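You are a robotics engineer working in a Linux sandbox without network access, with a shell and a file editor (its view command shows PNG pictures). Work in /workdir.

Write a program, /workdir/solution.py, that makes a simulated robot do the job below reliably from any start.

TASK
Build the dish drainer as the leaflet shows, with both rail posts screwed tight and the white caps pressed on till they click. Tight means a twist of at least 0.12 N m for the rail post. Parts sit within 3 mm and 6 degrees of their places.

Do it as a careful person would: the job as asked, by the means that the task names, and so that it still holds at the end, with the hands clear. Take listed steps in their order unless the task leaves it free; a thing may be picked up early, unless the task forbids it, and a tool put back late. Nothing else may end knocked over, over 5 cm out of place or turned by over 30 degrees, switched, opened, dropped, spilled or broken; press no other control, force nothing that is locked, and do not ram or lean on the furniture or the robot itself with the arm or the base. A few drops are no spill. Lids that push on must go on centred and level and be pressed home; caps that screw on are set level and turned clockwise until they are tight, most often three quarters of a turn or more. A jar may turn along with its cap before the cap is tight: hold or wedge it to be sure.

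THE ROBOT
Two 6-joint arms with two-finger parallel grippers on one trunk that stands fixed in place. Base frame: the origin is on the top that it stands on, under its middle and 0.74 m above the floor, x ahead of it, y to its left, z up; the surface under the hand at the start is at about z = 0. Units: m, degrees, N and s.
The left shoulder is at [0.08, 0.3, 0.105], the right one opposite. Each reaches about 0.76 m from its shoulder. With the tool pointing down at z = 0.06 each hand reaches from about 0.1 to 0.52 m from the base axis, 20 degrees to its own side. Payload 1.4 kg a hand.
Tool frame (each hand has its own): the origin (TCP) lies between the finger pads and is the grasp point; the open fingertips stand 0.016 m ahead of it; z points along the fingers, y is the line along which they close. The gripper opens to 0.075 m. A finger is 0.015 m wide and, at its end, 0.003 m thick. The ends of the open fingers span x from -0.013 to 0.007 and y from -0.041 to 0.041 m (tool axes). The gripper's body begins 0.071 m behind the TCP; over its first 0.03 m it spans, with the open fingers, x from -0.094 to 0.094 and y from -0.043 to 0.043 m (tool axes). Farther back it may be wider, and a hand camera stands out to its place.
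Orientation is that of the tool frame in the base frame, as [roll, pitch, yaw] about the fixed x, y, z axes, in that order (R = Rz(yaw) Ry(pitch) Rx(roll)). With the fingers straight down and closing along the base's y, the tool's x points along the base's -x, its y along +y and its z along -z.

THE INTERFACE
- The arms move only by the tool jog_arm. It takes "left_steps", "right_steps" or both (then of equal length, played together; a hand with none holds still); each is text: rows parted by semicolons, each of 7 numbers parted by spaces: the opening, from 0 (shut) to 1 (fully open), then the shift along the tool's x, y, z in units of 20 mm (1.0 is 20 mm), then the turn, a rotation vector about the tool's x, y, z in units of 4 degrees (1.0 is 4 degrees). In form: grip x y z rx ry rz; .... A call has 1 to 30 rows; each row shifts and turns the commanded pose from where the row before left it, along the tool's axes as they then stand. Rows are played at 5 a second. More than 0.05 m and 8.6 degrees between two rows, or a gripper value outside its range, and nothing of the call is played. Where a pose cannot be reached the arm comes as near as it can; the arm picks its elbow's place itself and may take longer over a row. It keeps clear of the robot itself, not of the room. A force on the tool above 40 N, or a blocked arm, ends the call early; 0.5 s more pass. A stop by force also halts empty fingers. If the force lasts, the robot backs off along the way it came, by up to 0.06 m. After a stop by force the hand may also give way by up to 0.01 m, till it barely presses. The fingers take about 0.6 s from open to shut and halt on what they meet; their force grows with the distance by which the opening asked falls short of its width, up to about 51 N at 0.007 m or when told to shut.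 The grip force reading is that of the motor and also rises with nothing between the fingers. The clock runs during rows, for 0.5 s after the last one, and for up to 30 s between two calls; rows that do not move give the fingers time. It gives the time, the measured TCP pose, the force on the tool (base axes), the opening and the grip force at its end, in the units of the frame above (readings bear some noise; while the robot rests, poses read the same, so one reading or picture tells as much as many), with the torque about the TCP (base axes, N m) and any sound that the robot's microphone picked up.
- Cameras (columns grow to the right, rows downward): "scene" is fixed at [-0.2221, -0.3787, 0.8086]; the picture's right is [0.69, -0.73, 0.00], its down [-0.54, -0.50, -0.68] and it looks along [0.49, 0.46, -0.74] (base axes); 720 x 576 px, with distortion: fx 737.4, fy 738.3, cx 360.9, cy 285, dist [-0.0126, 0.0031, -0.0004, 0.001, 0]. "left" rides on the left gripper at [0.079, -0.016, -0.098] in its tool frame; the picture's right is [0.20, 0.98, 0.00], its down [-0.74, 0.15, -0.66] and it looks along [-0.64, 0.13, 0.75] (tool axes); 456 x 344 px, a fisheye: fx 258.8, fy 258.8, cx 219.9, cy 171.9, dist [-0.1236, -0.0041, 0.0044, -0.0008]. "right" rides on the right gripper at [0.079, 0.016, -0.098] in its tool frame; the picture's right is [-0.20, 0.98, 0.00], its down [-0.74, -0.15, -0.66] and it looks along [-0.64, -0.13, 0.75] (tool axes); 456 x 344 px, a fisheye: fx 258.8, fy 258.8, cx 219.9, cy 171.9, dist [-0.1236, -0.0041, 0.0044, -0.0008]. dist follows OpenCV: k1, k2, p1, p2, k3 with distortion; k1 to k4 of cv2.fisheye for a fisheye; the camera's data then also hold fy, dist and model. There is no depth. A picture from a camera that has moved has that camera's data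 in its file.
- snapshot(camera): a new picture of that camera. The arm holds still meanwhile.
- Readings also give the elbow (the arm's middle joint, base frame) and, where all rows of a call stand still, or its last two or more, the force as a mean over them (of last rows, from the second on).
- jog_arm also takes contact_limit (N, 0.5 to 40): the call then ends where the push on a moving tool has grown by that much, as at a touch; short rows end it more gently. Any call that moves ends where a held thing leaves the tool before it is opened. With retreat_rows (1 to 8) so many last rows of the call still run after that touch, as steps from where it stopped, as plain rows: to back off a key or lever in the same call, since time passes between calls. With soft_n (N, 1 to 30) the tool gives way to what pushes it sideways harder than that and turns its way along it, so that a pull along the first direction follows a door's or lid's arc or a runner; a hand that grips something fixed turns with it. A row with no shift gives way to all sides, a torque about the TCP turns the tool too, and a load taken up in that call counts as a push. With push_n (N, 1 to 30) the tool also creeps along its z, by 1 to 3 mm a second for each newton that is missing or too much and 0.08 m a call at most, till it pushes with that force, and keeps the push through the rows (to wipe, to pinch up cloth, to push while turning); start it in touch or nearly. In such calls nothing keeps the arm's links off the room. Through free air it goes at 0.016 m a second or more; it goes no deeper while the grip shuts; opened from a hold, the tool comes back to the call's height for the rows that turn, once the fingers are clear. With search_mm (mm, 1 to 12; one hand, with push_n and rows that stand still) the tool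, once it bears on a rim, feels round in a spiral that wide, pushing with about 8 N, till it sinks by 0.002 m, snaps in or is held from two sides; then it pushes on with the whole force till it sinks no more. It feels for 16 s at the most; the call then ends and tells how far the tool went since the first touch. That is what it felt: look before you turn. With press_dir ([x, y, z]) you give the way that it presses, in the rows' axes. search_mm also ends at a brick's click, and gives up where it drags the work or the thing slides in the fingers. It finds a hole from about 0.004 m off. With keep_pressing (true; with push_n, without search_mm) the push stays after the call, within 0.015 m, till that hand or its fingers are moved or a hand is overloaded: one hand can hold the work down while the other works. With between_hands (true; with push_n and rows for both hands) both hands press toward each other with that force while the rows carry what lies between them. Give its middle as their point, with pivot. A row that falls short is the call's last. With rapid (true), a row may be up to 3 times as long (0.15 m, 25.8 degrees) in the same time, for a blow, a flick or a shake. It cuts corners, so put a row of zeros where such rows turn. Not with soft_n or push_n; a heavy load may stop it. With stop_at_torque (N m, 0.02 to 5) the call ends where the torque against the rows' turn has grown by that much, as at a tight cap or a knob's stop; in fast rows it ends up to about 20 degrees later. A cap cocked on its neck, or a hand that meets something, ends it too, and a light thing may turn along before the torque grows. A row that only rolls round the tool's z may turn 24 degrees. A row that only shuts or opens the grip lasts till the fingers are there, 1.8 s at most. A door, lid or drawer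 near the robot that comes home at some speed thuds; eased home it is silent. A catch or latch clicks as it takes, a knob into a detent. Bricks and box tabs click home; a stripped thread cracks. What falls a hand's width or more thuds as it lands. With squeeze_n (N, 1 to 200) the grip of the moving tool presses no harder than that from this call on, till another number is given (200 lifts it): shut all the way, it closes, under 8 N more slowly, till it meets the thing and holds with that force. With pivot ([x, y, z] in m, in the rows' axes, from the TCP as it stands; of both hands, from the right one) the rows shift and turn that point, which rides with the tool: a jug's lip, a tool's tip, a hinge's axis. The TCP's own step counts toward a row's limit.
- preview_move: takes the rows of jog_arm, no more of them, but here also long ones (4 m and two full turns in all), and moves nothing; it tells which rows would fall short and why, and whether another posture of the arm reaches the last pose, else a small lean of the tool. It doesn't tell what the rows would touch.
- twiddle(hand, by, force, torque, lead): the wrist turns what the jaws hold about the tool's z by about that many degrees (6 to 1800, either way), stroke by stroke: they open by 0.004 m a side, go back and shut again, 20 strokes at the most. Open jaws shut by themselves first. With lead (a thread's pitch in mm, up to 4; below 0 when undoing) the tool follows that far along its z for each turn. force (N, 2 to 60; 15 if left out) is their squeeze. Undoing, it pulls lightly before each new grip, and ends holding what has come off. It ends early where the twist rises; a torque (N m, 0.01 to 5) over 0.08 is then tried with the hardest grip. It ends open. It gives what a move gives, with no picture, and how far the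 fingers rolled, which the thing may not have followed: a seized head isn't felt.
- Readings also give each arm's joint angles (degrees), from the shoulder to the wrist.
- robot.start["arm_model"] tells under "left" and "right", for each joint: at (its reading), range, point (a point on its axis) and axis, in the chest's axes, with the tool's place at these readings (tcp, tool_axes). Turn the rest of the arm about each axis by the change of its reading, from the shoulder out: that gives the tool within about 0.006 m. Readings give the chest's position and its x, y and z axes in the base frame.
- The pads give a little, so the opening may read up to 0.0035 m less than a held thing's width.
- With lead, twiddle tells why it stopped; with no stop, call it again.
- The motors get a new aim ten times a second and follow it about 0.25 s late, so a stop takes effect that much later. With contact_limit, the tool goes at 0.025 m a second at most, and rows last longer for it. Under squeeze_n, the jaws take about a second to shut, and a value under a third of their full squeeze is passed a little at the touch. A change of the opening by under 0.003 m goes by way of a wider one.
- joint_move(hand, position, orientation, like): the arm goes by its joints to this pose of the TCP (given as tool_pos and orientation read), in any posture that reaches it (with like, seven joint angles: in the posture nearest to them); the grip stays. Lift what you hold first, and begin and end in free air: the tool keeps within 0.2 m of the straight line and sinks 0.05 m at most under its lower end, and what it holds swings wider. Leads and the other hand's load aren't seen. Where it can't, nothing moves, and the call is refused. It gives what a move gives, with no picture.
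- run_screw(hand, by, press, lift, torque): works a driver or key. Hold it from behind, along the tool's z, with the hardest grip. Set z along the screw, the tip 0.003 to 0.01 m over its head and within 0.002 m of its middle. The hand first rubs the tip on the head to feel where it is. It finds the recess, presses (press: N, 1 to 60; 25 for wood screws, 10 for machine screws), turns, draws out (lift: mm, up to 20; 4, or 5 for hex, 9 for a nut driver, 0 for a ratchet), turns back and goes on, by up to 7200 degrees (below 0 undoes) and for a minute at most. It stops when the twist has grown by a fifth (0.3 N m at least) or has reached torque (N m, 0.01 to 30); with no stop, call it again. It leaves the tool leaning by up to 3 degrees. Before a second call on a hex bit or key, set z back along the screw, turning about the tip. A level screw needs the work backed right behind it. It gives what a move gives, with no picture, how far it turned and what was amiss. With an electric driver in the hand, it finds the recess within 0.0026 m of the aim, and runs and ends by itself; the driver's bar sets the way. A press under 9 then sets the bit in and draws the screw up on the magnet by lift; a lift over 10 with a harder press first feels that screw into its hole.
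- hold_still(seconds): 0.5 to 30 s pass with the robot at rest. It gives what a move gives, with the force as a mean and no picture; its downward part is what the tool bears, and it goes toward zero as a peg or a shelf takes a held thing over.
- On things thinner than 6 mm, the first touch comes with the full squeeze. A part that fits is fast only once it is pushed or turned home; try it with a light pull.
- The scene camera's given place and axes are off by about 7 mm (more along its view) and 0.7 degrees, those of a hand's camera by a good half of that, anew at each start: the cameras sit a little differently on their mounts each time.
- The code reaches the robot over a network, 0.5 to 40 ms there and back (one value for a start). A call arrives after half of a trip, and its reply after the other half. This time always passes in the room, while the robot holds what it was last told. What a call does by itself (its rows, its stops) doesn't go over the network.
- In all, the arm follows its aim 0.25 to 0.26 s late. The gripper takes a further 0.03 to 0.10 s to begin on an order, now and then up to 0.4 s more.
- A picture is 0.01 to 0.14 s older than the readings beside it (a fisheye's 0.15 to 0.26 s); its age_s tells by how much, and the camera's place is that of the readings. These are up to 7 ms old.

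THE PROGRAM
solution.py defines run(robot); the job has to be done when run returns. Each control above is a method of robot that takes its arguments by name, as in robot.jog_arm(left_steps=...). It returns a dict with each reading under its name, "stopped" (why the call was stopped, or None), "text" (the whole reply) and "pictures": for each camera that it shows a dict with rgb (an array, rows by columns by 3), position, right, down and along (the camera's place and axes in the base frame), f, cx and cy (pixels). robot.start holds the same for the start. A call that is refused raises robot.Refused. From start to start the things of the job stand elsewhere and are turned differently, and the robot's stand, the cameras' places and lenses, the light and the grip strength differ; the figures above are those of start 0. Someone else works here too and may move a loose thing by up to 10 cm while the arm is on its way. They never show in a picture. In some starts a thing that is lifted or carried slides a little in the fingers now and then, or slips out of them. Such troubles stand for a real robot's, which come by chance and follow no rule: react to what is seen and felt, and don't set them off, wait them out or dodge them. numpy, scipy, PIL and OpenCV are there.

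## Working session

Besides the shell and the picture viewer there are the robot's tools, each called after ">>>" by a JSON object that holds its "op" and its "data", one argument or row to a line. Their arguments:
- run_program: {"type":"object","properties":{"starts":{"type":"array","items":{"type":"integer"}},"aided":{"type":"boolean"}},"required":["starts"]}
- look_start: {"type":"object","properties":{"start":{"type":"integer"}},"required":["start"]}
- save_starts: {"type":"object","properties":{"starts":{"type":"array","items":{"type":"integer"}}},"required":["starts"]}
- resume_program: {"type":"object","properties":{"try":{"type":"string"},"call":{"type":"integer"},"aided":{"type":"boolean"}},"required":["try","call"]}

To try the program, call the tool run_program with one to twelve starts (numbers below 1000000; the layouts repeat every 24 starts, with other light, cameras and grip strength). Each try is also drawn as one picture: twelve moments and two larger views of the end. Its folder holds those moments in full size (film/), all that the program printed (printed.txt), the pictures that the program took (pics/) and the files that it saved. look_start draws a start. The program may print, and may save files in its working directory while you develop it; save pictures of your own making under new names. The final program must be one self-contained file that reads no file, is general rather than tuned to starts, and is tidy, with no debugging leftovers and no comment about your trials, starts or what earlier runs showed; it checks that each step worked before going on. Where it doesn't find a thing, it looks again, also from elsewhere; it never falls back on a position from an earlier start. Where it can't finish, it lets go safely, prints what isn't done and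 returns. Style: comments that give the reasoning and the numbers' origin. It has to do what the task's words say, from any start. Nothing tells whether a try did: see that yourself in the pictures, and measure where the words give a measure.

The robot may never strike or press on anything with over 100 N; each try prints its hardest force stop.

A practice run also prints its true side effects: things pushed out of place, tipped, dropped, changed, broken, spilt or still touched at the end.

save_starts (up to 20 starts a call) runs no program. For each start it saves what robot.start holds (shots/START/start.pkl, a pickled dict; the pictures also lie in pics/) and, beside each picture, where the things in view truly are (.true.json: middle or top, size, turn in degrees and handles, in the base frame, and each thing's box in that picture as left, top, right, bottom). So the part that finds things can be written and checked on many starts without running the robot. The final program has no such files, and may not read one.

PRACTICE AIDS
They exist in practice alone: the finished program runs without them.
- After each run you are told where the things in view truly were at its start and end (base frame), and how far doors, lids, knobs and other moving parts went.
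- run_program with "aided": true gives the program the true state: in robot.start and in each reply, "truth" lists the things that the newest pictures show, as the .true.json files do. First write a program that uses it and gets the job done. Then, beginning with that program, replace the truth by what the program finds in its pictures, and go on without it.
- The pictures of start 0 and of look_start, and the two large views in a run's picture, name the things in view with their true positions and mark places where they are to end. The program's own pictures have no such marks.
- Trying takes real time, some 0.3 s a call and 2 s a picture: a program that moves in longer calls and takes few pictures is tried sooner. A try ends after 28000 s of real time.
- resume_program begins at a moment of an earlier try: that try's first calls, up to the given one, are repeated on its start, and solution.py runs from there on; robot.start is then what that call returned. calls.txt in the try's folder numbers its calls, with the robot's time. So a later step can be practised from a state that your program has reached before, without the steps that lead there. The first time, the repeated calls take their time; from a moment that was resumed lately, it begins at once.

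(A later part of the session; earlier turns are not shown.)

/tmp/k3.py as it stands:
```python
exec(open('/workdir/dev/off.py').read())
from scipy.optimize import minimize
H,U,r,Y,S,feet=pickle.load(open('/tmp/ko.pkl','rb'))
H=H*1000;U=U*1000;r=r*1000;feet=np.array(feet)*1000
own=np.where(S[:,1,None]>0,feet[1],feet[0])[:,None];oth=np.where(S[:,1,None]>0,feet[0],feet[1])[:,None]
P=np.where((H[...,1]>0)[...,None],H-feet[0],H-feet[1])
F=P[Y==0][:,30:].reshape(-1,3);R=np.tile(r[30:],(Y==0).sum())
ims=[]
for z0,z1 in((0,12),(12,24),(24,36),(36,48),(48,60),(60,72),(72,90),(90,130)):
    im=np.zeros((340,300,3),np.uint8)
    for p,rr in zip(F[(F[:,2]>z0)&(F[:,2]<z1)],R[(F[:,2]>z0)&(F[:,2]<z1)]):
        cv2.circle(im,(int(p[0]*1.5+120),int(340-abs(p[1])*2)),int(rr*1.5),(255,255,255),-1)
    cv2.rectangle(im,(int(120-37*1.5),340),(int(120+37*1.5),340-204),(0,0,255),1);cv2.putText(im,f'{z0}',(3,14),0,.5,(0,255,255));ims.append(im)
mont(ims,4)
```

```bash
cd /workdir; cat src/75_survey*; cat dev/k3.py; cat dev/ja.py
```

```text
# ---------------------------------------------------------------- taking stock

# The share of a thing's outline that has to show for it to count as still there, and as newly found.
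STILL_THERE, FOUND = 0.45, 0.65
# The merit with which a fallen part is believed at once, and when all of the table has been looked at.
SURE, LIKELY = 0.93, 0.68
# What tells a lying part's ends apart (mm along and above its axis): the post's stud, the cup's last holes.
DARK_SPOTS = {POST: (-7, 0), CUP: (78, 28)}
CLUTTER_HEIGHT = 60 * MM    # the parts of other jobs that stand within reach measure up to 55 mm in the pictures
STOCK = {LONG_HOLDER: 1, SHORT_HOLDER: 1, RAIL: 1, CUP: 1, CAP: 3, POST: 2, GLASS_PEG: 3, PLATE_PEG: 10}


class Survey:
    """Finds the things of the job and keeps track of them."""

    def __init__(self, world, eyes):
        self.world, self.eyes, self.base = world, eyes, None
        self.cells = grid(*[np.arange(low + 0.06, high, 0.04) for low, high in WORK_AREA], [0.0])
        self.cells[::2, 2] = CUP.high
        # What has to be looked for, what has just been found, and where the jaws have shut on nothing.
        self.doubted, self.vouched, self.missed = [], [], []
        # What does not belong to the job: as obstacles, and as a map for each colour of what may be taken for a part.
        self.clutter, self.background = [], {}

    def first_look(self):
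        world, eyes = self.world, self.eyes
        for arm in world.arms:
            arm.move(np.linspace(arm.q, PARKED, 11)[1:])
        if not any(eyes.calibrate(eyes.tour(self.cells, count)) for count in (10, 6)):
            raise Setback("the base is nowhere to be seen")
        self.base = self.base or world.add(Thing(BASE, eyes.calibration.board))
        for arm in world.arms:
            if not any(eyes.calibrate(eyes.tour(apply(self.base.pose, HOLES), 4, arm=arm)) > 1 for _ in range(2)):
                raise Setback(f"the {arm.side} camera does not make out the base")
        self.base.put(eyes.calibration.board)
        eyes.balance()
        views = eyes.views
        if not world.of(LEAFLET):
            self.find_leaflet(views)
        if not self.take_stock(views, SURE):
            views = views + eyes.tour(self.cells, 12)
            self.take_stock(views, LIKELY)
        self.find_clutter(views)
        # A wall runs along the table's left side, beyond the left arm's plate and beyond all that is on the table.
        edge = max(thing.skin[:, 1].max() for thing in world.things if thing.kind.colour)
        world.unseen = [wall(max(0.44, edge + 0.02))]
        return True

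    def find_leaflet(self, views):
        """The leaflet stands somewhere close behind the base, as a tent."""
        x, y = self.base.pose[:2, 3]
        leaflet = self.world.add(Thing(LEAFLET, shift(x + 0.14, y) @ spin(1, LEAFLET_LEAN)))
        for search in ((0.07, 0.25), 0.03, 0.01):
            place, support = self.eyes.fit(leaflet, views, search)
            leaflet.put(place)
        trace('leaflet', place[:3, 3], yaw_of(place) / DEG, support)
        self.world.add(obstacle(place @ shift(z=LEAFLET.high) @ spin(1, -2 * LEAFLET_LEAN), -297, -8, 2, 410))

    def find_clutter(self, views):
        """Whatever else stands on the table becomes an obstacle: blobs that no picture sees the bare table through."""
        solid = self.eyes.top_view({view: self.eyes.likeness(view, "anything") for view in views}, CLUTTER_HEIGHT / 2) > 0.7
        cells = grid(*[low + CELL * np.arange(count) for low, count in zip(WORK_AREA[:, 0], solid.shape)], [0.0])
        foreign = self.world.distances(cells, self.world.of(BASE, *STOCK), FAR).reshape(solid.shape) > 30 * MM
        foreign &= len(self.world.of(*STOCK)) == sum(STOCK.values())    # else a missing part might pass for foreign
        for kind in (POST, RAIL, CUP, CAP):
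            shown = self.eyes.top_view({view: self.eyes.novelty(view, kind.colour) for view in views}, kind.half[1])
            self.background[kind.colour] = cv2.dilate(ramp(shown, 0.45, 0.65), np.ones((5, 5))) * foreign
        depth = distance_transform_edt(np.pad(solid, 1))[1:-1, 1:-1] * CELL
        # A blob near a known thing is only its shadow, which is narrow for a rod.
        depth *= self.world.distances(cells + 10 * MM * EZ, self.world.of(*RODS), FAR).reshape(solid.shape) > 18 * MM
        bulky = [thing for thing in self.world.things if thing is not self.world.table and thing.kind not in RODS]
        while depth.max() > 12 * MM:
            i, j = np.unravel_index(depth.argmax(), depth.shape)
            place, radius = shift(*(WORK_AREA[:, 0] + np.array([i, j]) * CELL)), min(depth[i, j], 0.04)
            cv2.circle(depth, (int(j), int(i)), int(1.7 * radius / CELL), 0.0, -1)
            if self.world.distances(place[:3, 3] + np.outer([0.005, 0.03, 0.06], EZ), bulky, 0.05).min() > 0.04:
                self.clutter.append(self.world.add(obstacle(place, 0, CLUTTER_HEIGHT / MM, 2 * radius / MM)))

    def take_stock(self, views, needed):
        """Enters what the pictures show of the job's things; tells whether all of them are known then."""
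        world = self.world
        for kind, count in STOCK.items():
            while len(world.of(kind)) < count:
                thing = self.find_fallen(kind, views, needed) if kind in RODS else self.find(kind, views)
                if not thing:
                    break
                world.add(thing)
                if kind in SLOTS:
                    self.fill(thing, views)
        return all(len(world.of(kind)) >= count for kind, count in STOCK.items())

    def fill(self, holder, views):
        """Enters the parts that show in a holder, trying it both ways round."""
        world, trials = self.world, []
        for place in holder.pose @ spin(2, np.array([0, np.pi])):
            holder.put(place)
            parts = [Thing(site.kind, site.pose, holder) for site in sites(holder)]
            world.things += parts
            holder.put(self.eyes.fit(holder, views, 4 * MM)[0])
            trials.append((np.nan_to_num([self.eyes.fit(part, views, 2 * MM)[1] for part in parts]), parts, holder.pose))
            del world.things[-len(parts):]
            trace('  holder', holder.pose[:2, 3] * 1000, yaw_of(holder.pose) / DEG, trials[-1][0])
        supports, parts, place = max(trials, key=lambda trial: trial[0].sum())
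        holder.put(place)
        world.things += [part for part, support in zip(parts, supports) if support > 0.3]

    def find(self, kind, views):
        """A thing of this kind that stands on the table as it should and that the world does not yet hold, or None."""
        eyes, images = self.eyes, {view: self.eyes.likeness(view, kind.colour) for view in views}
        # The pegs in a holder hide much of its outline.
        best = 0.3 if kind in SLOTS else FOUND, None
        for score, guess in eyes.guesses(kind, pose(), images, 1 if kind in SLOTS else 6):
            thing = Thing(kind, guess)
            for search in (8 * MM if kind.round else 20 * MM, 2 * MM):
                place, support = eyes.fit(thing, views, search)
                thing.put(place)
            if support > best[0]:
                trace('  guess', kind.name, score, support, thing.middle * 1000, place[:3, 2])
                best = support, thing
            if best[1] and best[0] + score > 1.1:
                break
        return best[1]

    def find_fallen(self, kind, views, needed):
        """A part that has fallen on the table, on something low, across its edge or into a hole; or None.

        A place's merit is the share of the outline that shows there, plus most of how well it stands out on the map.
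        """
        world, eyes, found = self.world, self.eyes, [(0, None)]
        images = {view: eyes.novelty(view, kind.colour) for view in views}

        def fitted(place, search, spread=LEVEL):
            place, support = eyes.fit(Thing(kind, place), views, search, spread)
            overlap = -world.distances(apply(place, kind.skin()), world.things, FAR).min()
            return np.nan_to_num(support) - ramp(overlap, 3 * MM, 30 * MM), place

        def best(fits):
            return max(fits, key=lambda each: each[0])

        for z, rest in product((0, BOARD[2] / 2, BOARD[2]), kind.rests()[:2]):
            for score, guess in eyes.guesses(kind, shift(z=z) @ rest, images, 2, self.background.get(kind.colour, 0.0)):
                # The map hardly tells which way a stubby part lies, nor which end of a post is which.
                middle, stubby = apply(guess, kind.middle), kind in (CUP, CAP) and abs(rest[2, 2]) < 0.5
                yaws = np.array(range(0, 180, 15) if stubby else [0, 180] if kind is POST else [0]) * DEG
                turned, wide = pose(middle) @ spin(2, yaws) @ pose(-middle) @ guess, max(kind.width / 3, 12 * MM)
                place = best(fitted(world.settled(kind, rest, each), wide) for each in turned)[1]
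                for search in (5 * MM, 2 * MM):
                    support, place = fitted(world.settled(kind, rest, place), search)
                if abs((apply(place, kind.middle) - middle)[2]) > 10 * MM:
                    support, place = -1, best(fitted(each, wide) for each in turned[:1 if stubby else 2])[1]
                # It may also rest on something that the world does not hold, which the pictures then have to show clearly.
                if kind is not CAP and support < 0.8:
                    propped, askew = fitted(fitted(fitted(place, 4 * MM, ASKEW)[1], 3 * MM, ASKEW)[1], 2 * MM)
                    support, place = best([(support, place), (propped - 0.1, askew)])
                trace('  fallen', '%.2f %.2f' % (score, support), z, int(rest[2, 2] * 1.5), apply(place, kind.middle) * 1000, place[:3, 2 if kind.round else 0])
                misses = sum(norm(spot - middle) < 25 * MM for spot in self.missed)
                found.append((support + 0.7 * score - 0.12 * misses, place))
        merit, place = best(found)
        if kind is CAP and merit:
            place = eyes.cap_posture(np.r_[apply(place, kind.middle)[:2], apply(place, kind.skin())[:, 2].min()], views)
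        elif kind in DARK_SPOTS and merit and abs(place[2, 2]) < 0.7:
            ends = [place, place @ kind.end_over_end]
            along, above = np.outer(DARK_SPOTS[kind], MM * EZ)
            place = ends[eyes.darker(apply(np.array(ends), along) + above, kind.width / 6, views)]
        # The cup is told by edges of any colour, which are more often met by chance.
        found = [(max(needed, 0.85 * (kind is CUP)), None),
                 (merit, merit and Thing(kind, place, sense=int(kind not in (PLATE_PEG, GLASS_PEG))))]
        for site in [site for stand in world.of(BASE, *SLOTS) for site in sites(stand) if site.kind is kind]:
            if not any(site.has(part) for part in world.of(kind)) and (kind is CUP or eyes.fit(site, views, 2 * MM)[1] > 0.3):
                place, support = self.standing(site, views) if kind.round else eyes.fit(site, views, 2 * MM)
                found.append((support + 0.3 if support > FOUND else 0, Thing(kind, place, site.parent)))
                trace('  in hole', kind.name, support, site.middle * 1000, place[:3, 2])
        return best(found)[1]

    def standing(self, part, views):
        """The pose of a part in a hole, and the share of its outline that shows there.

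        The holes are so wide that a peg may lean by about 8 degrees, and that the cup may jam at up to 30.
        """
        kind, (x, y, z) = part.kind, part.pose[:3, 3]
        fits, upright = [self.eyes.fit(part, views, 4 * MM, STANDING)], flat_pose(x, y, yaw_of(part.pose), z)
        rings = [circle(k * (7 if kind is CUP else 4) * DEG, max(6 * k, 1)) for k in range(5 if kind is CUP else 3)]
        with self.world.without(part):
            for lean in np.concatenate(rings) if fits[0][1] < 0.85 else []:
                rise = kind.half[0] * (np.sin(norm(lean)) - norm(part.pose[:2, 2]))
                fits.append(self.eyes.fit(Thing(kind, upright @ nudge(np.r_[0, 0, rise, lean])), views, 2 * MM, STANDING))
        return max(fits, key=lambda fit: np.nan_to_num(fit[1]) + 0.12 * (fit is fits[0]))

    def sight_base(self, view):
        """Takes the base's place anew from a close picture, since work on it pushes it about."""
        world, eyes, base = self.world, self.eyes, self.base
        standing = [thing for thing in world.things if thing.parent is base]
        empty = np.flatnonzero(world.distances(apply(base.pose, HOLES), standing, FAR) > 5 * MM)
        fits = [fit_board(view, base.pose, empty, lambda points: eyes.in_sight(view, points, [base]), reaches)
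                for reaches in ((4, 2.5, 1.5), (12, 8, 4, 2.5, 1.5))]
        place, information, hits = max(fits, key=lambda fit: fit[2].sum())
        if hits.sum() < max(10, 0.6 * len(hits)):
            trace('  base unseen', hits.sum(), len(hits))
            return 0 if len(hits) > 30 else np.nan
        eyes.calibration.update(view, place, information)
        trace('  base', hits.sum(), len(hits), eyes.calibration.surprise, (eyes.calibration.board - base.pose)[:2, 3] * 1000, yaw_of(inverse(base.pose) @ eyes.calibration.board) / DEG)
        base.put(eyes.calibration.board)
        return hits.mean()

    def sight(self, thing, views):
        """Takes a thing's place anew if it is about where it was; gives the share of its outline that shows there."""
        eyes, kind, holder = self.eyes, thing.kind, thing.parent
        if thing is self.base:
            return np.fmax.reduce([self.sight_base(view) for view in views])
        if holder:
            self.sight(holder, views)
        if kind in SLOTS:
            thing.put(flat_pose(*thing.pose[:2, 3], yaw_of(thing.pose)))
        expected = thing.pose
        if not kind.round:
            # The sides of a long thing look the same when it has been pushed along them.
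            place, support = eyes.fit(thing, views, (kind.half[0], 10 * MM), frame=expected)
        elif holder:
            place, support = self.standing(thing, views)
        else:
            place, support = eyes.fit(thing, views, 10 * MM)
        trace('  sight', kind.name, support, apply(place, kind.middle) * 1000, (place - expected)[:2, 3] * 1000, place[:2, 2] / DEG)
        thing.put(place if support > STILL_THERE else expected, holder)
        return support

    def review(self):
        """Checks from above that the loose things are still where they were, as someone else works here too."""
        loose = [thing for thing in self.world.things if thing.kind.colour and not thing.parent and thing.kind is not LEAFLET]
        views = self.eyes.tour(np.array([thing.middle for thing in loose]), 3)
        self.doubted += [thing for thing in loose if self.sight(thing, views) < STILL_THERE]
        self.resolve()
        return True

    def doubt(self, thing):
        """Breaks off a step because a close picture does not show a thing, unless others have just shown it there."""
        if thing not in self.vouched:
            self.doubted.append(thing)
            raise Setback(f"the {thing.kind.name} does not show where it was")

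    def lose(self, part):
        """Has a part looked for afresh, with no notion of how it lies."""
        part.put(part.pose)
        self.world.things.remove(part)
        self.doubted.append(part)

    def resolve(self):
        while self.doubted:
            self.locate(self.doubted[-1])
            self.doubted.pop()

    def tours(self, near):
        """Ever more pictures of the table, first close round a point and then of all of it."""
        views = []
        for radius, count in ((0.17, 4), (0.3, 5), (2, 10)):
            away = norm((self.cells - near)[:, :2])
            views = views + self.eyes.tour(self.cells[away < away.min() + radius], count, views)
            yield views

    def locate(self, thing):
        """Looks for a thing that may have been moved, or for a lost one, which is not in the world."""
        world, kind = self.world, thing.kind
        known, riders = thing in world.things, [each for each in world.things if each.parent is thing]
        trace('locate', kind.name, thing.middle * 1000)
        for count, views in enumerate(self.tours(thing.middle)):
            if thing.parent and self.sight(thing.parent, views) < STILL_THERE:
                return self.locate(thing.parent)
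            if known and self.sight(thing, views) > (STILL_THERE + FOUND) / 2:
                return self.vouched.append(thing)
            with world.without(thing, *riders, *self.clutter):
                upright = known and kind not in RODS and not count and thing.skin[:, 2].max() < kind.high + 3 * MM
                found = (self.find(kind, views) if upright or kind not in GRIPS
                         else self.find_fallen(kind, views, SURE if count < 2 else LIKELY))
            if found:
                place = found.pose
                self.vouched.append(thing)
                if kind not in GRIPS and place[:3, 0] @ thing.pose[:3, 0] < 0:
                    place = place @ spin(2, np.pi)
                if thing is self.base:
                    self.eyes.calibration.replace(place)
                thing.put(place, found.parent)
                thing.sense *= found.sense
                return None if known else world.things.append(thing)
        print(f"No {kind.name} is to be seen.")
        if known and kind in GRIPS:
            world.things.remove(thing)


# take the most awkward caps and lying posts only
SHOVE = False
def main(robot):
    job = G['j'] = Job(robot); job.persist(job.survey.first_look); w = job.world; job.goals = sites(job.survey.base); checkpoint(job)
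    class Done(Exception): pass
    _place = job.fitter.place
    def place(arm, site):
        job.fitter.place = _place; job.fitter.put_down(arm); job.fitter.place = place; raise Done
    job.fitter.place = place
    for kind in (CAP, POST):
        holds = grasps(kind)[0]
        def strain(p): return min(job.planner.stances(a, p, p, holds[:35], PLAY)[0].min() for a in w.arms)
        parts = sorted([p for p in w.of(kind) if not p.parent], key=strain)
        if not parts: continue
        for p in w.of(kind): p.fitted = p is not parts[-1]
        goal = [g for g in sites(job.survey.base) if g.kind is kind][-1]; job.goals = [goal]; trace('TEST', kind.name, parts[-1].middle * 1000, strain(parts[-1]))
        if SHOVE: job.persist(job.fitter.shove, parts[-1])
        try: trace('RESULT', job.persist(job.advance, goal))
        except Done: trace('RESULT taken')
    job.persist(job.withdraw)
exec(open('/workdir/dev/off.py').read())
import io,contextlib
def job_at(run,call):
    with contextlib.redirect_stdout(io.StringIO()): j=resumed(None,run,call)
    j.goals=sites(j.survey.base);return j
def ov(j,L,i,sc=1.5):
    w=j.world;a=w.arms[L[i][1]['camera']=='right']
    k=max(k for k in range(i) if not isinstance(L[k][2],str) and a.side+'_tool_pos' in L[k][2]);a.note(L[k][2])
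    v=a.view(unpack(L[i][2])['pictures'][a.side],a.width)
    cl=[t for t in w.things if t.kind.colour is None and abs(t.kind.high-CLUTTER_HEIGHT)<1e-6]
    P=lambda p:v.project(p)[(p-v.eye)@v.pose[:3,2]>0]
    return show(v,[np.concatenate([P(t.skin) for t in cl]),np.concatenate([P(t.skin) for t in w.of(POST,GLASS_PEG,SHORT_HOLDER)])],sc,gamma=.7,text=i),cl
def rows_path(a,L,i):
    k=max(k for k in range(i) if not isinstance(L[k][2],str) and 'right_tool_pos' in L[k][2]);a.note(L[k][2]);T=a.read;o=[]
    for r in L[i][1][a.side+'_steps'].split(';'):
        x=np.array(r.split(),float);T=T@nudge(np.r_[x[1:4]*.02,x[4:]*4*DEG]);o.append(T)
    return a.solve(np.array(o))
```

```bash
cd /workdir; cat src/70_find*
```

```text
# ---------------------------------------------------------------- looking

LOOK_OPENING = 30 * MM
# The part of the table that the hands can work on, and the grain of maps of it.
WORK_AREA, CELL = np.array([(-0.15, 0.63), (-0.45, 0.63)]), 2.5 * MM
# How far a thing may be from where it is expected: shifts, then turns, in base axes.
LEVEL = np.array([10 * MM, 10 * MM, 0.3 * MM, 0.2 * DEG, 0.2 * DEG, 5 * DEG])
ASKEW = np.array([10 * MM, 10 * MM, 8 * MM, 7 * DEG, 7 * DEG, 5 * DEG])
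STANDING = np.array([MM, MM, 0.3 * MM, 0.7 * DEG, 0.7 * DEG, 0.1 * DEG])


class Eyes:
    """Chooses where to look from, keeps the pictures, and finds things in them."""

    def __init__(self, world, pictures):
        self.world, self.views, self.calibration = world, [], None
        self.stances, self.windows, self.grey = {}, {}, {}
        for arm in world.arms:
            q = world.random.uniform([-110, -45, 35, -10, -55, -105], [110, 60, 150, 82, 55, 105], (40000, 6)) * DEG
            q = q[(arm.frames(q)[-1] @ arm.mount)[:, 2, 2] < -0.45]
            centres, radii = arm.balls(q, LOOK_OPENING)
            self.stances[arm] = q[(world.distances(centres, world.unseen, 0.1) - radii).min(1) > CLEARANCE + 5 * MM]
            self.windows[arm] = arm.view(pictures[arm.side], LOOK_OPENING)

    def look(self, arm):
        view = arm.look()
        view.limbs = limbs(self.world.other(arm)) + limbs(arm, arm.q)[:2]
        self.views = self.views[-40:] + [view]
        return view

    def prospect(self, arm, q, points):
        """How well (0 to 1) each point shows from these joints. What stands in the way counts for a single stance."""
        camera, window = arm.true_pose(q) @ arm.mount, self.windows[arm]
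        local, eye = apply(inverse(camera), points), camera[..., :3, 3]
        # From 0.25 m straight above, a pixel is about a millimetre, which is enough for any part.
        sharpness = 0.25 ** 2 * (eye[..., 2:] - points[:, 2]) / norm(local) ** 3
        quality = np.sqrt(np.clip(sharpness, 0, 1)) * window.shows(window.lens(local))
        if q.ndim == 1:
            things = self.world.things + limbs(self.world.other(arm))
            quality *= self.world.depths(eye, unit(points - eye), things) > norm(local) - 0.025
        return quality

    def tour(self, points, count, known=(), arm=None):
        """Takes the pictures that add most to the known ones about the points, from stances unlike recent ones."""
        arms = [arm] if arm else [arm for arm in self.world.arms if not arm.held]
        need, chosen, offers = np.ones(len(points)), {arm: [] for arm in arms}, {}
        for view in known:
            need *= 1 - 0.65 * self.prospect(view.arm, view.q, points)
        for arm in arms:
            q = self.stances[arm]
            q = q[self.world.clearance(arm, q) > CLEARANCE + 5 * MM]
            offers[arm] = q, self.prospect(arm, q, points)
        for _ in range(count):
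            ranked = []
            for arm, (q, quality) in offers.items():
                earlier = np.array([PARKED] + chosen[arm] + [view.q for view in self.views[-20:] if view.arm is arm])
                novelty = np.minimum(sweep(q[:, None], earlier).min(1) / 0.18, 1)
                for k in np.argsort(-novelty * (quality @ need))[:12]:
                    shown = self.prospect(arm, q[k], points)
                    ranked.append((novelty[k] * shown @ need, arm, q[k], shown))
            _, arm, q, shown = max(ranked, key=lambda offer: offer[0])
            chosen[arm].append(q)
            need *= 1 - 0.65 * shown
        views = []
        for arm, stances in sorted(chosen.items(), key=lambda each: -sweep(each[0].q, PARKED)):
            while stances:
                self.world.go(arm, stances.pop(sweep(np.array(stances), arm.q).argmin()), LOOK_OPENING)
                views.append(self.look(arm))
        return views

    def calibrate(self, views):
        """Learns the arms' errors and the base's place from those pictures that show its pattern of holes."""
        sightings = [(view, *match_holes(view)) for view in views]
        sightings = sorted([(view, inverse(view.pose) @ T, T, count) for view, T, count in sightings if count >= 7],
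                           key=lambda sighting: -sighting[3])

        def agreeing(place):
            return [s for s in sightings if norm(apply(s[2], HOLES) - apply(place, HOLES)).max() < 0.08]

        if not sightings:
            return 0
        sightings = max((agreeing(s[2]) for s in sightings), key=len)
        if self.calibration is None:
            self.calibration = Calibration(self.world.arms, sightings[0][2])
        for view, relative, _, _ in sightings:
            self.calibration.update(view, *fit_board(view, view.pose @ relative)[:2])
        for view in self.views:
            view.pose = view.arm.true_pose(view.q) @ view.arm.mount
        return len(sightings)

    def balance(self):
        """Takes each camera's colour of the grey table, which fills most of the space near the robot."""
        points = grid(np.arange(0, 0.25, 0.01), np.arange(-0.2, 0.2, 0.01), [0.0])
        for arm in self.world.arms:
            spots = [(view, view.project(points)) for view in self.views if view.arm is arm]
            self.grey[arm] = np.median(np.concatenate([sample(v.smooth, at)[v.shows(at)] for v, at in spots]), 0)

    def shades(self, view):
        """Red, green and blue as logarithms of ratios to the table's grey; their differences do not change with the light."""
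        return cv2.split(np.log((view.smooth + 4) / (self.grey[view.arm] + 4)).astype(np.float32))

    def likeness(self, view, colour):
        """How much each pixel has a colour, on a scale where 1 is a clear difference.

        Red over blue is about 0.5 on both woods, 0.13 on paper and 0.05 on the caps; green over red is 0.2 on the holders.
        """
        (red, green, blue), patch = self.shades(view), np.ones((5, 5))
        if colour in ("wood", "dark wood"):
            return ramp(red - blue, 0.12, 0.45)
        if colour == "green":
            return ramp(green - red, 0.03, 0.16) * ramp(green - blue, 0.02, 0.08)
        if colour == "white":
            return ramp(blue, -0.4, 0.8)
        if colour == "shaded white":
            return 3 * red - 1.5 * blue     # no shade is too deep for a cap to be brighter and warmer than the table round it
        if colour == "steel":
            return ramp(green - cv2.erode(green, patch), 0.1, 0.5) * ramp(green, -0.9, -0.4) * ramp(red - blue, 0.35, 0.2)
        busy = ramp(cv2.morphologyEx(green, cv2.MORPH_GRADIENT, patch), 0.12, 0.25)
        other = np.maximum(busy, ramp(green, -0.8, -1.1)) * ramp(np.abs(red - green), 0.15, 0.08)
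        return cv2.morphologyEx(other, cv2.MORPH_CLOSE, np.ones((13, 13)))

    def novelty(self, view, colour):
        """How much each pixel looks like a fallen part, and unlike the bare ground; not a number where there is no such."""
        world, (base,) = self.world, self.world.of(BASE)
        rays = view.rays(grid(*[np.arange(1, size, 3) for size in view.size]))
        board = apply(inverse(base.pose), view.eye + rays * (BOARD[2] - view.eye[2]) / np.minimum(rays[:, 2:], -1e-3))
        # Wood and white also stand out on the holders and on the robot's plates.
        others = [thing for thing in world.things if thing not in (world.table, base)
                  and (colour == "steel" or thing.kind in GRIPS or thing.kind.half[2] > BASE.half[2])]
        free = np.isinf(world.depths(view.eye, rays, others + view.limbs, 3 * MM))
        plain = np.isinf(world.depths(view.eye, rays, [base, world.unseen[-1]], 3 * MM))
        wooden = ((np.abs(board[:, :2]) < BASE.half[:2] - 3 * MM).all(1) & (norm(board[:, None] - HOLES).min(1) > 10 * MM)
                  & (np.abs(norm(board - RECESS) - RECESS_RADIUS + 4 * MM) > 8 * MM))
        plain, wooden = [view.open * cv2.resize((free & mask).reshape(view.size[0] // 3, -1).T.astype(np.float32), view.size)
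                         for mask in (plain, wooden)]
        red, green, _ = self.shades(view)
        on_plain = on_wood = self.likeness(view, "anything" if colour == "steel" else colour)
        if colour == "wood":
            # On its own kind of wood, a round part is a bright ridge between shadows.
            on_wood = 5 * (green - cv2.GaussianBlur(green * wooden, (0, 0), 8) / (cv2.GaussianBlur(wooden, (0, 0), 8) + 1e-3))
        elif colour == "dark wood":
            on_wood = ramp(red - green - np.sum((red - green) * wooden) / (wooden.sum() + 1), 0.01, 0.07)
        elif colour == "steel":
            on_wood = 1 - self.likeness(view, "wood")
        return np.where(plain > 0.5, on_plain, np.where(wooden > 0.5, np.clip(on_wood, -0.7, 0.7), np.nan))

    def in_sight(self, view, points, ignore=(), swell=1.5 * MM):
        things = [thing for thing in self.world.things if thing is not self.world.table and thing not in ignore]
        depths = self.world.depths(view.eye, unit(points - view.eye), things + view.limbs, swell)
        return view.shows(view.project(points)) & (depths > norm(points - view.eye))

    def darker(self, points, size, views):
        """Which of the points has the darkest spot within a patch of this size round it."""
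        total = np.zeros(len(points))
        for view in views:
            scale = view.focal[0] / norm(points[0] - view.eye)
            if self.in_sight(view, points).all():
                total += scale * sample(cv2.erode(self.shades(view)[0], np.ones([int(size * scale) | 1] * 2)), view.project(points))
        trace('  darker', total / 1000)
        return total.argmin()

    def cap_posture(self, ground, views):
        """How a cap lies on this spot, by its shading: it is the brighter the more it faces up, and its mouth is dark."""
        upright, side, overturned = CAP.rests()
        places = pose(ground) @ np.r_[[upright, overturned], spin(2, np.arange(0, 360, 10) * DEG) @ side]
        body, total = Solid(0, 19, 21), np.zeros(len(places))
        for view in views:
            if self.in_sight(view, ground + circle(8 * MM, 4, 15 * MM)).all():
                scale, pixel = view.focal[0] / norm(ground - view.eye), view.project(ground + CAP.middle)
                near, wide = [pixel + scale * MM * grid(*[np.arange(-n, n + 1)] * 2).reshape(2 * n + 1, -1, 2) for n in (16, 22)]
                seen = sample(self.shades(view)[2], wide)
                for k, T in enumerate(places):
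                    eye, rays = apply(inverse(T), view.eye), view.rays(near) @ T[:3, :3]
                    depth = body.entry(eye, rays, 0)
                    hit = eye + np.minimum(depth, 1)[..., None] * rays
                    radius = norm(hit[..., :2])
                    up = np.where(radius > 10.4 * MM, hit[..., :2] @ T[2, :2] / radius, np.sign(hit[..., 2] - MM) * T[2, 2])
                    shade = np.where((radius < 6.5 * MM) & (hit[..., 2] < MM), -0.4, up) * np.isfinite(depth)
                    total[k] += scale * cv2.matchTemplate(seen, shade.astype(np.float32), cv2.TM_CCOEFF_NORMED).max()
        trace('  posture', np.r_[total[:2], total[2:].max(), total[2 + (total[2:].argmax() + 18) % 36]] / (total.max() + 1e-9))
        # Of the many ways to lie, one always comes within a hundredth or two of an upright cap's looks.
        return places[0 if total[0] >= 0.98 * total.max() else total.argmax()]

    def top_view(self, images, z):
        """A map of the work area at height z, as the mean of an image for each view."""
        xs, ys = [np.arange(low, high, 4 * CELL) + 1.5 * CELL for low, high in WORK_AREA]
        points, total, weights = grid(xs, ys, [z]), 0, 0.05

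        def fine(values):
            return cv2.resize(values.reshape(len(xs), len(ys), -1).astype(np.float32), None, fx=4, fy=4)

        for view, image in images.items():
            rays, pixels = points - view.eye, view.project(points)
            weight = np.clip(0.25 ** 2 * -rays[:, 2] / norm(rays) ** 3, 0, 1) * view.shows(pixels)
            weight[weight > 0] *= self.in_sight(view, points[weight > 0], swell=4 * MM)
            values = cv2.remap(image, fine(pixels), None, cv2.INTER_LINEAR)
            total, weights = total + fine(weight) * np.nan_to_num(values), weights + fine(weight) * np.isfinite(values)
        return total / weights

    def guesses(self, kind, rest, images, count, background=0.0):
        """The likeliest poses of a thing that rests so: its cross-section is slid and turned over the top view."""
        middle, standing = apply(rest, kind.middle)[2], kind.round and abs(rest[2, 2]) > 0.9
        picture = self.top_view(images, middle + (0.97 * kind.half[2] if standing else 0.5 * kind.half[1] * kind.round))
        picture, cells = picture * (1 - background), int(norm(kind.half) / CELL) + 5
        section = grid(*[np.arange(-cells, cells + 1) * CELL] * 2, [middle]).reshape(2 * cells + 1, -1, 3)
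        yaws, scores = np.arange(0, 1 if standing else 180, 4) * DEG, []
        for yaw in yaws:
            local = apply(spin(2, -yaw), section)
            distance, across = kind.solids[0].distance(apply(inverse(rest), local)), local[..., 0 if kind.round else 1]
            if kind is CUP and standing:
                distance = np.abs(distance + MM) - 3 * MM
            inside, band = distance < 0, (distance > 2 * MM) & (distance < 10 * MM)
            # Unlike the edge of a shadow or of the table, a rod stands out toward both its sides and toward its ends.
            sectors = np.sign(across) * (np.abs(across) > kind.half[1]) * (kind in (RAIL, *RODS))
            kernels = [inside / inside.sum() - part / part.sum() for part in (band & (sectors == k) for k in np.unique(sectors))]
            scores.append(np.min([cv2.filter2D(picture, -1, kernel, borderType=cv2.BORDER_REPLICATE) for kernel in kernels], 0))
        best, turns, found = np.max(scores, 0), np.argmax(scores, 0), []
        for _ in range(count):
            i, j = np.unravel_index(best.argmax(), best.shape)
            found.append((best[i, j], flat_pose(*(WORK_AREA[:, 0] + np.array([i, j]) * CELL), yaws[turns[i, j]]) @ rest))
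            cv2.circle(best, (int(j), int(i)), int(max(kind.half.max(), 0.018) / CELL), -1.0, -1)
        return [(score, place) for score, place in found if score > 0.14]

    def fit(self, thing, views, search, spread=LEVEL, plain=False, frame=None, ahead=0.0):
        """The thing's pose by its outline in these pictures, and the share of the outline in sight that edges confirm.

        It is searched so far along x and y round its expected place, or round a point ahead of that along x.
        A frame gives other axes, and another pivot, for the search and the spread. With plain, edges of any colour count.
        Out of sight, the share is not a number.
        """
        T, kind, jobs = thing.pose, thing.kind, []
        for view in views:
            # Colour is no help with steel, nor with wood in front of the wooden base.
            backed = np.isfinite(self.world.depths(view.eye, unit(thing.middle - view.eye), self.world.of(BASE)))
            colourless = plain or kind is CUP or (kind is not BASE and "wood" in kind.colour and backed)
            colour = "shaded white" if kind is CAP and len(views) == 1 and not backed else kind.colour
            outline = kind.outline(T, view.eye, colourless)
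            usable = self.in_sight(view, outline[0], [thing])
            if usable.mean() > 0.2:
                jobs.append((view, [part[usable] for part in outline], None if colourless else self.likeness(view, colour)))
        if not jobs:
            return T, np.nan
        if frame is None:
            frame = pose(T[:3, 3] if abs(T[2, 2]) > 0.8 else thing.middle)
        search = np.broadcast_to(search, 2)
        pitch = max(1.2 * MM, np.sqrt(search.prod()) / 18)
        steps = grid(*[np.linspace(-1, 1, 2 * max(int(far / pitch), 1) + 1) for far in search])
        shifts = steps * search + [ahead, 0]
        scores = sum(contrast(view, outline, shifts @ frame[:3, :2].T, likeness) for view, outline, likeness in jobs)
        start = np.r_[shifts[(scores - 0.15 * np.abs(scores) * norm(shifts / search)).argmax()], np.zeros(4)]

        def moved(x):
            return frame @ nudge(x) @ inverse(frame)

        # Each picture's own pose is good to a millimetre or two, which limits its say among several. A single
        # picture is the hand's own, and then the thing is wanted where that hand will find it.
        doubt = np.array([1.2 * MM] * 3 + [0.4 * DEG] * 3)
        loose = norm(np.c_[spread, doubt, start / 3])
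        weights, total, confirmed = np.diag(np.hypot(spread, start / 3) ** -2), 0, 0
        for view, outline, likeness in jobs:
            x, information, hits = fit_edges(view, lambda y: placed(moved(y), outline), loose, likeness, start=start)
            weight = np.linalg.solve(np.eye(6) + information * doubt ** 2, information) * (hits.sum() / (len(hits) + 3)) ** 2
            weights, total, confirmed = weights + weight, total + weight @ x, confirmed + hits.sum()
        if len(jobs) > 1:
            x = np.linalg.solve(weights, total)
        return moved(x) @ T, confirmed / (3 + sum(len(job[1][0]) for job in jobs))
```

```bash
cd /workdir; grep -n "TEST rail post" -A22 runs/038_start44/out.txt | cut -c1-170; sed -n 100,112p runs/038_start44/calls.txt | cut -c1-150; cat dev/logwrap.py
```

```text
66:[115] TEST rail post [ 242.92 -320.13   10.97] inf
67-[115] rail post right pitch 74.00 cost 34.46 [ 242.92 -320.13   10.97] to [247.57  45.38  85.5 ] t 218.00
68-[120]   sight rail post 0.86 [ 245.57 -321.44   10.74] [ 2.72 -1.86] [56.84  7.18]
69-[121]       settle 0 [-0.91  3.03 -3.25] [ 0.14  0.6  -0.03 -0.25  0.93 -0.16]
70-[122]       settle 1 [-0.69  1.73 -2.56] [-0.19  0.43 -0.04 -0.22  0.86 -0.03]
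71-[123]       settle 2 [-0.34  2.12 -2.36] [ 0.02  0.21  0.09 -0.38  0.71 -0.08]
72-[125]   at [-1.03  5.43  4.95] tips 10.10 [ 2.1  0.5 10.9]
73-[126]   gripped 20.50 58.10
74-[130]   base 127 133 6.09 [-0.07 -0.57] 0.08
75-[130]   held 0.70 [-0.98  0.86 -0.43] [-0.   -0.14  0.99]
76-[130]   offer side 1 (-5, 0) give [6.41 0.37 7.62] [6.73 7.47] lever 81.88 K [-0.63 -0.01  0.66]
77-[131]       settle 0 [ 0.64 -0.99  2.51] [-0.08 -0.43 -0.24  0.61 -0.12  0.03]
78-[132]       settle 1 [ 0.15 -1.03  0.42] [-0.08 -0.09 -0.24  0.57 -0.01 -0.  ]
79-[133]       settle 2 [-0.66  0.9   1.29] [-0.03 -0.12 -0.11  0.08  0.34  0.  ]
80-[135]     end [-3.86 -0.06 -1.87] [11.47 -0.05] [-1.23  0.65  1.6 ]
81-[136]     end [ 0.81  0.79 -7.19] [12.36  0.05] [-6.79  0.14  0.4 ]
82-[137]     end [ -0.97   0.29 -12.47] [ 0.15 -0.18] [-0.56 -0.23  4.  ]
83-[138]   pressed 6.00 [-0.59 -0.19  0.82] [-0.2  -0.66] [-0.4 -0.7  3.9] False
84-[139] RESULT taken
85-real 660 cpu 113
100 218.8 s joint_move
101 223.5 s jog_arm
102 223.6 s snapshot
103 254.3 s joint_move
104 259.3 s jog_arm
105 259.3 s snapshot
106 262.1 s jog_arm
107 263.1 s jog_arm
108 264.4 s jog_arm
109 265.7 s jog_arm
110 269.5 s jog_arm
111 270.3 s joint_move
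112 276.9 s jog_arm


import pickle, time, sys, os, glob, json, traceback
np.set_printoptions(precision=2, suppress=True, linewidth=200)
RESUME = None
ROBOT = []
def trace(*a): print('[%d]' % (len(ROBOT[-1].log) - 1) if ROBOT else '', *['%.2f' % x if isinstance(x, (float, np.floating)) else x for x in a])
def load_log(d):
    out = []
    with open(d + '/log.pkl', 'rb') as f:
        try:
            while True: out.append(pickle.load(f))
        except EOFError: pass
    if isinstance(out[0], list):
        out = out[0]; fs = sorted(glob.glob(d + '/pics/*.png'), key=lambda f: int(os.path.basename(f).split('_')[0]))
        def P(f): return dict(json.load(open(f[:-4] + '.json')), rgb=np.fromfile(f, np.uint8))
        out[0][2]['pictures'] = {f.split('_')[-1][:-4]: P(f) for f in fs[:3]}; fs = fs[3:]
        for e in out:
            if e[0] == 'snapshot': e[2]['pictures'] = {e[1]['camera']: P(fs.pop(0))}
    return out
def pack(r): return dict(r, pictures={k: dict(p, rgb=cv2.imencode('.png', np.asarray(p['rgb'])[..., ::-1])[1]) for k, p in r.get('pictures', {}).items()})
def unpack(r): return dict(r, pictures={k: dict(p, rgb=cv2.imdecode(p['rgb'], 1)[..., ::-1].copy()) for k, p in r.get('pictures', {}).items()})
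class End(BaseException): pass
class Logged:
    """Logs calls; first replays `past` (a loaded log)."""
    def __init__(s, robot, past=()):
        ROBOT.append(s); s.r = robot; s.past = past; s.log = []; s.f = open('log.pkl', 'wb') if robot else None
        s.Refused = robot.Refused if robot else type('Refused', (Exception,), {})
        s.start = unpack(past[0][2]) if past else robot.start
        s.add(past[0] if past else ('start', {}, pack(robot.start)))
    def add(s, e):
        s.log.append(e)
        if s.f: pickle.dump(e, s.f); s.f.flush()
    def __getattr__(s, name):
        if name.startswith('__'): raise AttributeError(name)
        def call(**kw):
            if len(s.log) < len(s.past):
                e = s.past[len(s.log)]; assert e[0] == name, (len(s.log), e[0], name); s.add(e)
                if isinstance(e[2], str): raise s.Refused(e[2])
                if len(s.log) == len(s.past): print('--- live from here')
                return unpack(e[2])
            if not s.r: raise End()
            t = time.time()
            try: r = getattr(s.r, name)(**kw)
            except s.Refused as e:
                s.add((name, kw, str(e))); raise
            s.add((name, kw, dict(pack(r), real=time.time() - t)))
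            return r
        return call
def run(robot):
    out = sys.stdout; sys.stderr = sys.stdout = open('out.txt', 'w', buffering=1); t = time.time()
    try: main(Logged(robot, load_log('/workdir/runs/' + RESUME[0])[:RESUME[1] + 1] if RESUME else ()))
    except Exception: traceback.print_exc(limit=-4, file=sys.stdout)
    finally: print('real', round(time.time() - t), 'cpu', round(time.process_time())); sys.stdout.close(); sys.stderr = sys.stdout = out


# ---- checkpoints: state_<call>.pkl
G = {}; FROM = None
def skip(job, goal): return False
def checkpoint(job):
    robot = ROBOT[-1] if ROBOT else None
    if not robot or not robot.r: return
    w, e = job.world, job.eyes; names = {id(v): k for k, v in globals().items() if isinstance(v, Kind)}
    def T(t): return dict(kind=names.get(id(t.kind)) or [s.__dict__ for s in t.kind.solids], parent=w.things.index(t.parent) if t.parent in w.things else None, attrs={k: v for k, v in t.__dict__.items() if k not in ('kind', 'parent')})
    pickle.dump(dict(arms=[{k: v for k, v in a.__dict__.items() if k not in ('robot', 'held', 'reply')} for a in w.arms], things=[T(t) for t in w.things], unseen=[T(t) for t in w.unseen],
                     cal=(e.calibration.state, e.calibration.doubt), grey=[e.grey[a] for a in w.arms], rng=w.random.bit_generator.state), open('state_%d.pkl' % (len(robot.log) - 1), 'wb'))
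def restore(job, run, call):
    d = pickle.load(open('/workdir/runs/%s/state_%d.pkl' % (run, call), 'rb')); w, e = job.world, job.eyes
    def T(t):
        if isinstance(t['kind'], str): kind = globals()[t['kind']]
        else:
            ss = [Solid(0, 1, 1) for _ in t['kind']]; [s.__dict__.update(x) for s, x in zip(ss, t['kind'])]; kind = Kind('obstacle', None, *ss)
        th = Thing(kind, pose()); th.__dict__.update(t['attrs']); return th
    w.things = [T(t) for t in d['things']]; w.unseen = [T(t) for t in d['unseen']]; w.table = w.things[0]; w.random.bit_generator.state = d['rng']
    for th, t in zip(w.things, d['things']): th.parent = None if t['parent'] is None else w.things[t['parent']]
    for a, x, g in zip(w.arms, d['arms'], d['grey']): a.__dict__.update(x); e.grey[a] = g
    job.survey.base = w.of(BASE)[0]; e.calibration = Calibration(w.arms, pose()); e.calibration.state, e.calibration.doubt = d['cal']
def resumed(robot, run, call, offline=False):
    """A job restored at a checkpoint; offline, the rest of the log is replayed."""
    log = load_log('/workdir/runs/' + run); r = Logged(robot, log if offline else log[:call + 1])
    for x in log[1:call + 1]: r.add(x)
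    job = G['j'] = Job(r); restore(job, run, call); return job
def main(robot):
    job = G['j'] = resumed(robot.r, *FROM) if FROM else Job(robot)
    missing = job.build(); job.persist(job.withdraw); trace('END missing', missing, job.world.arms[0].reply['clock'])
```

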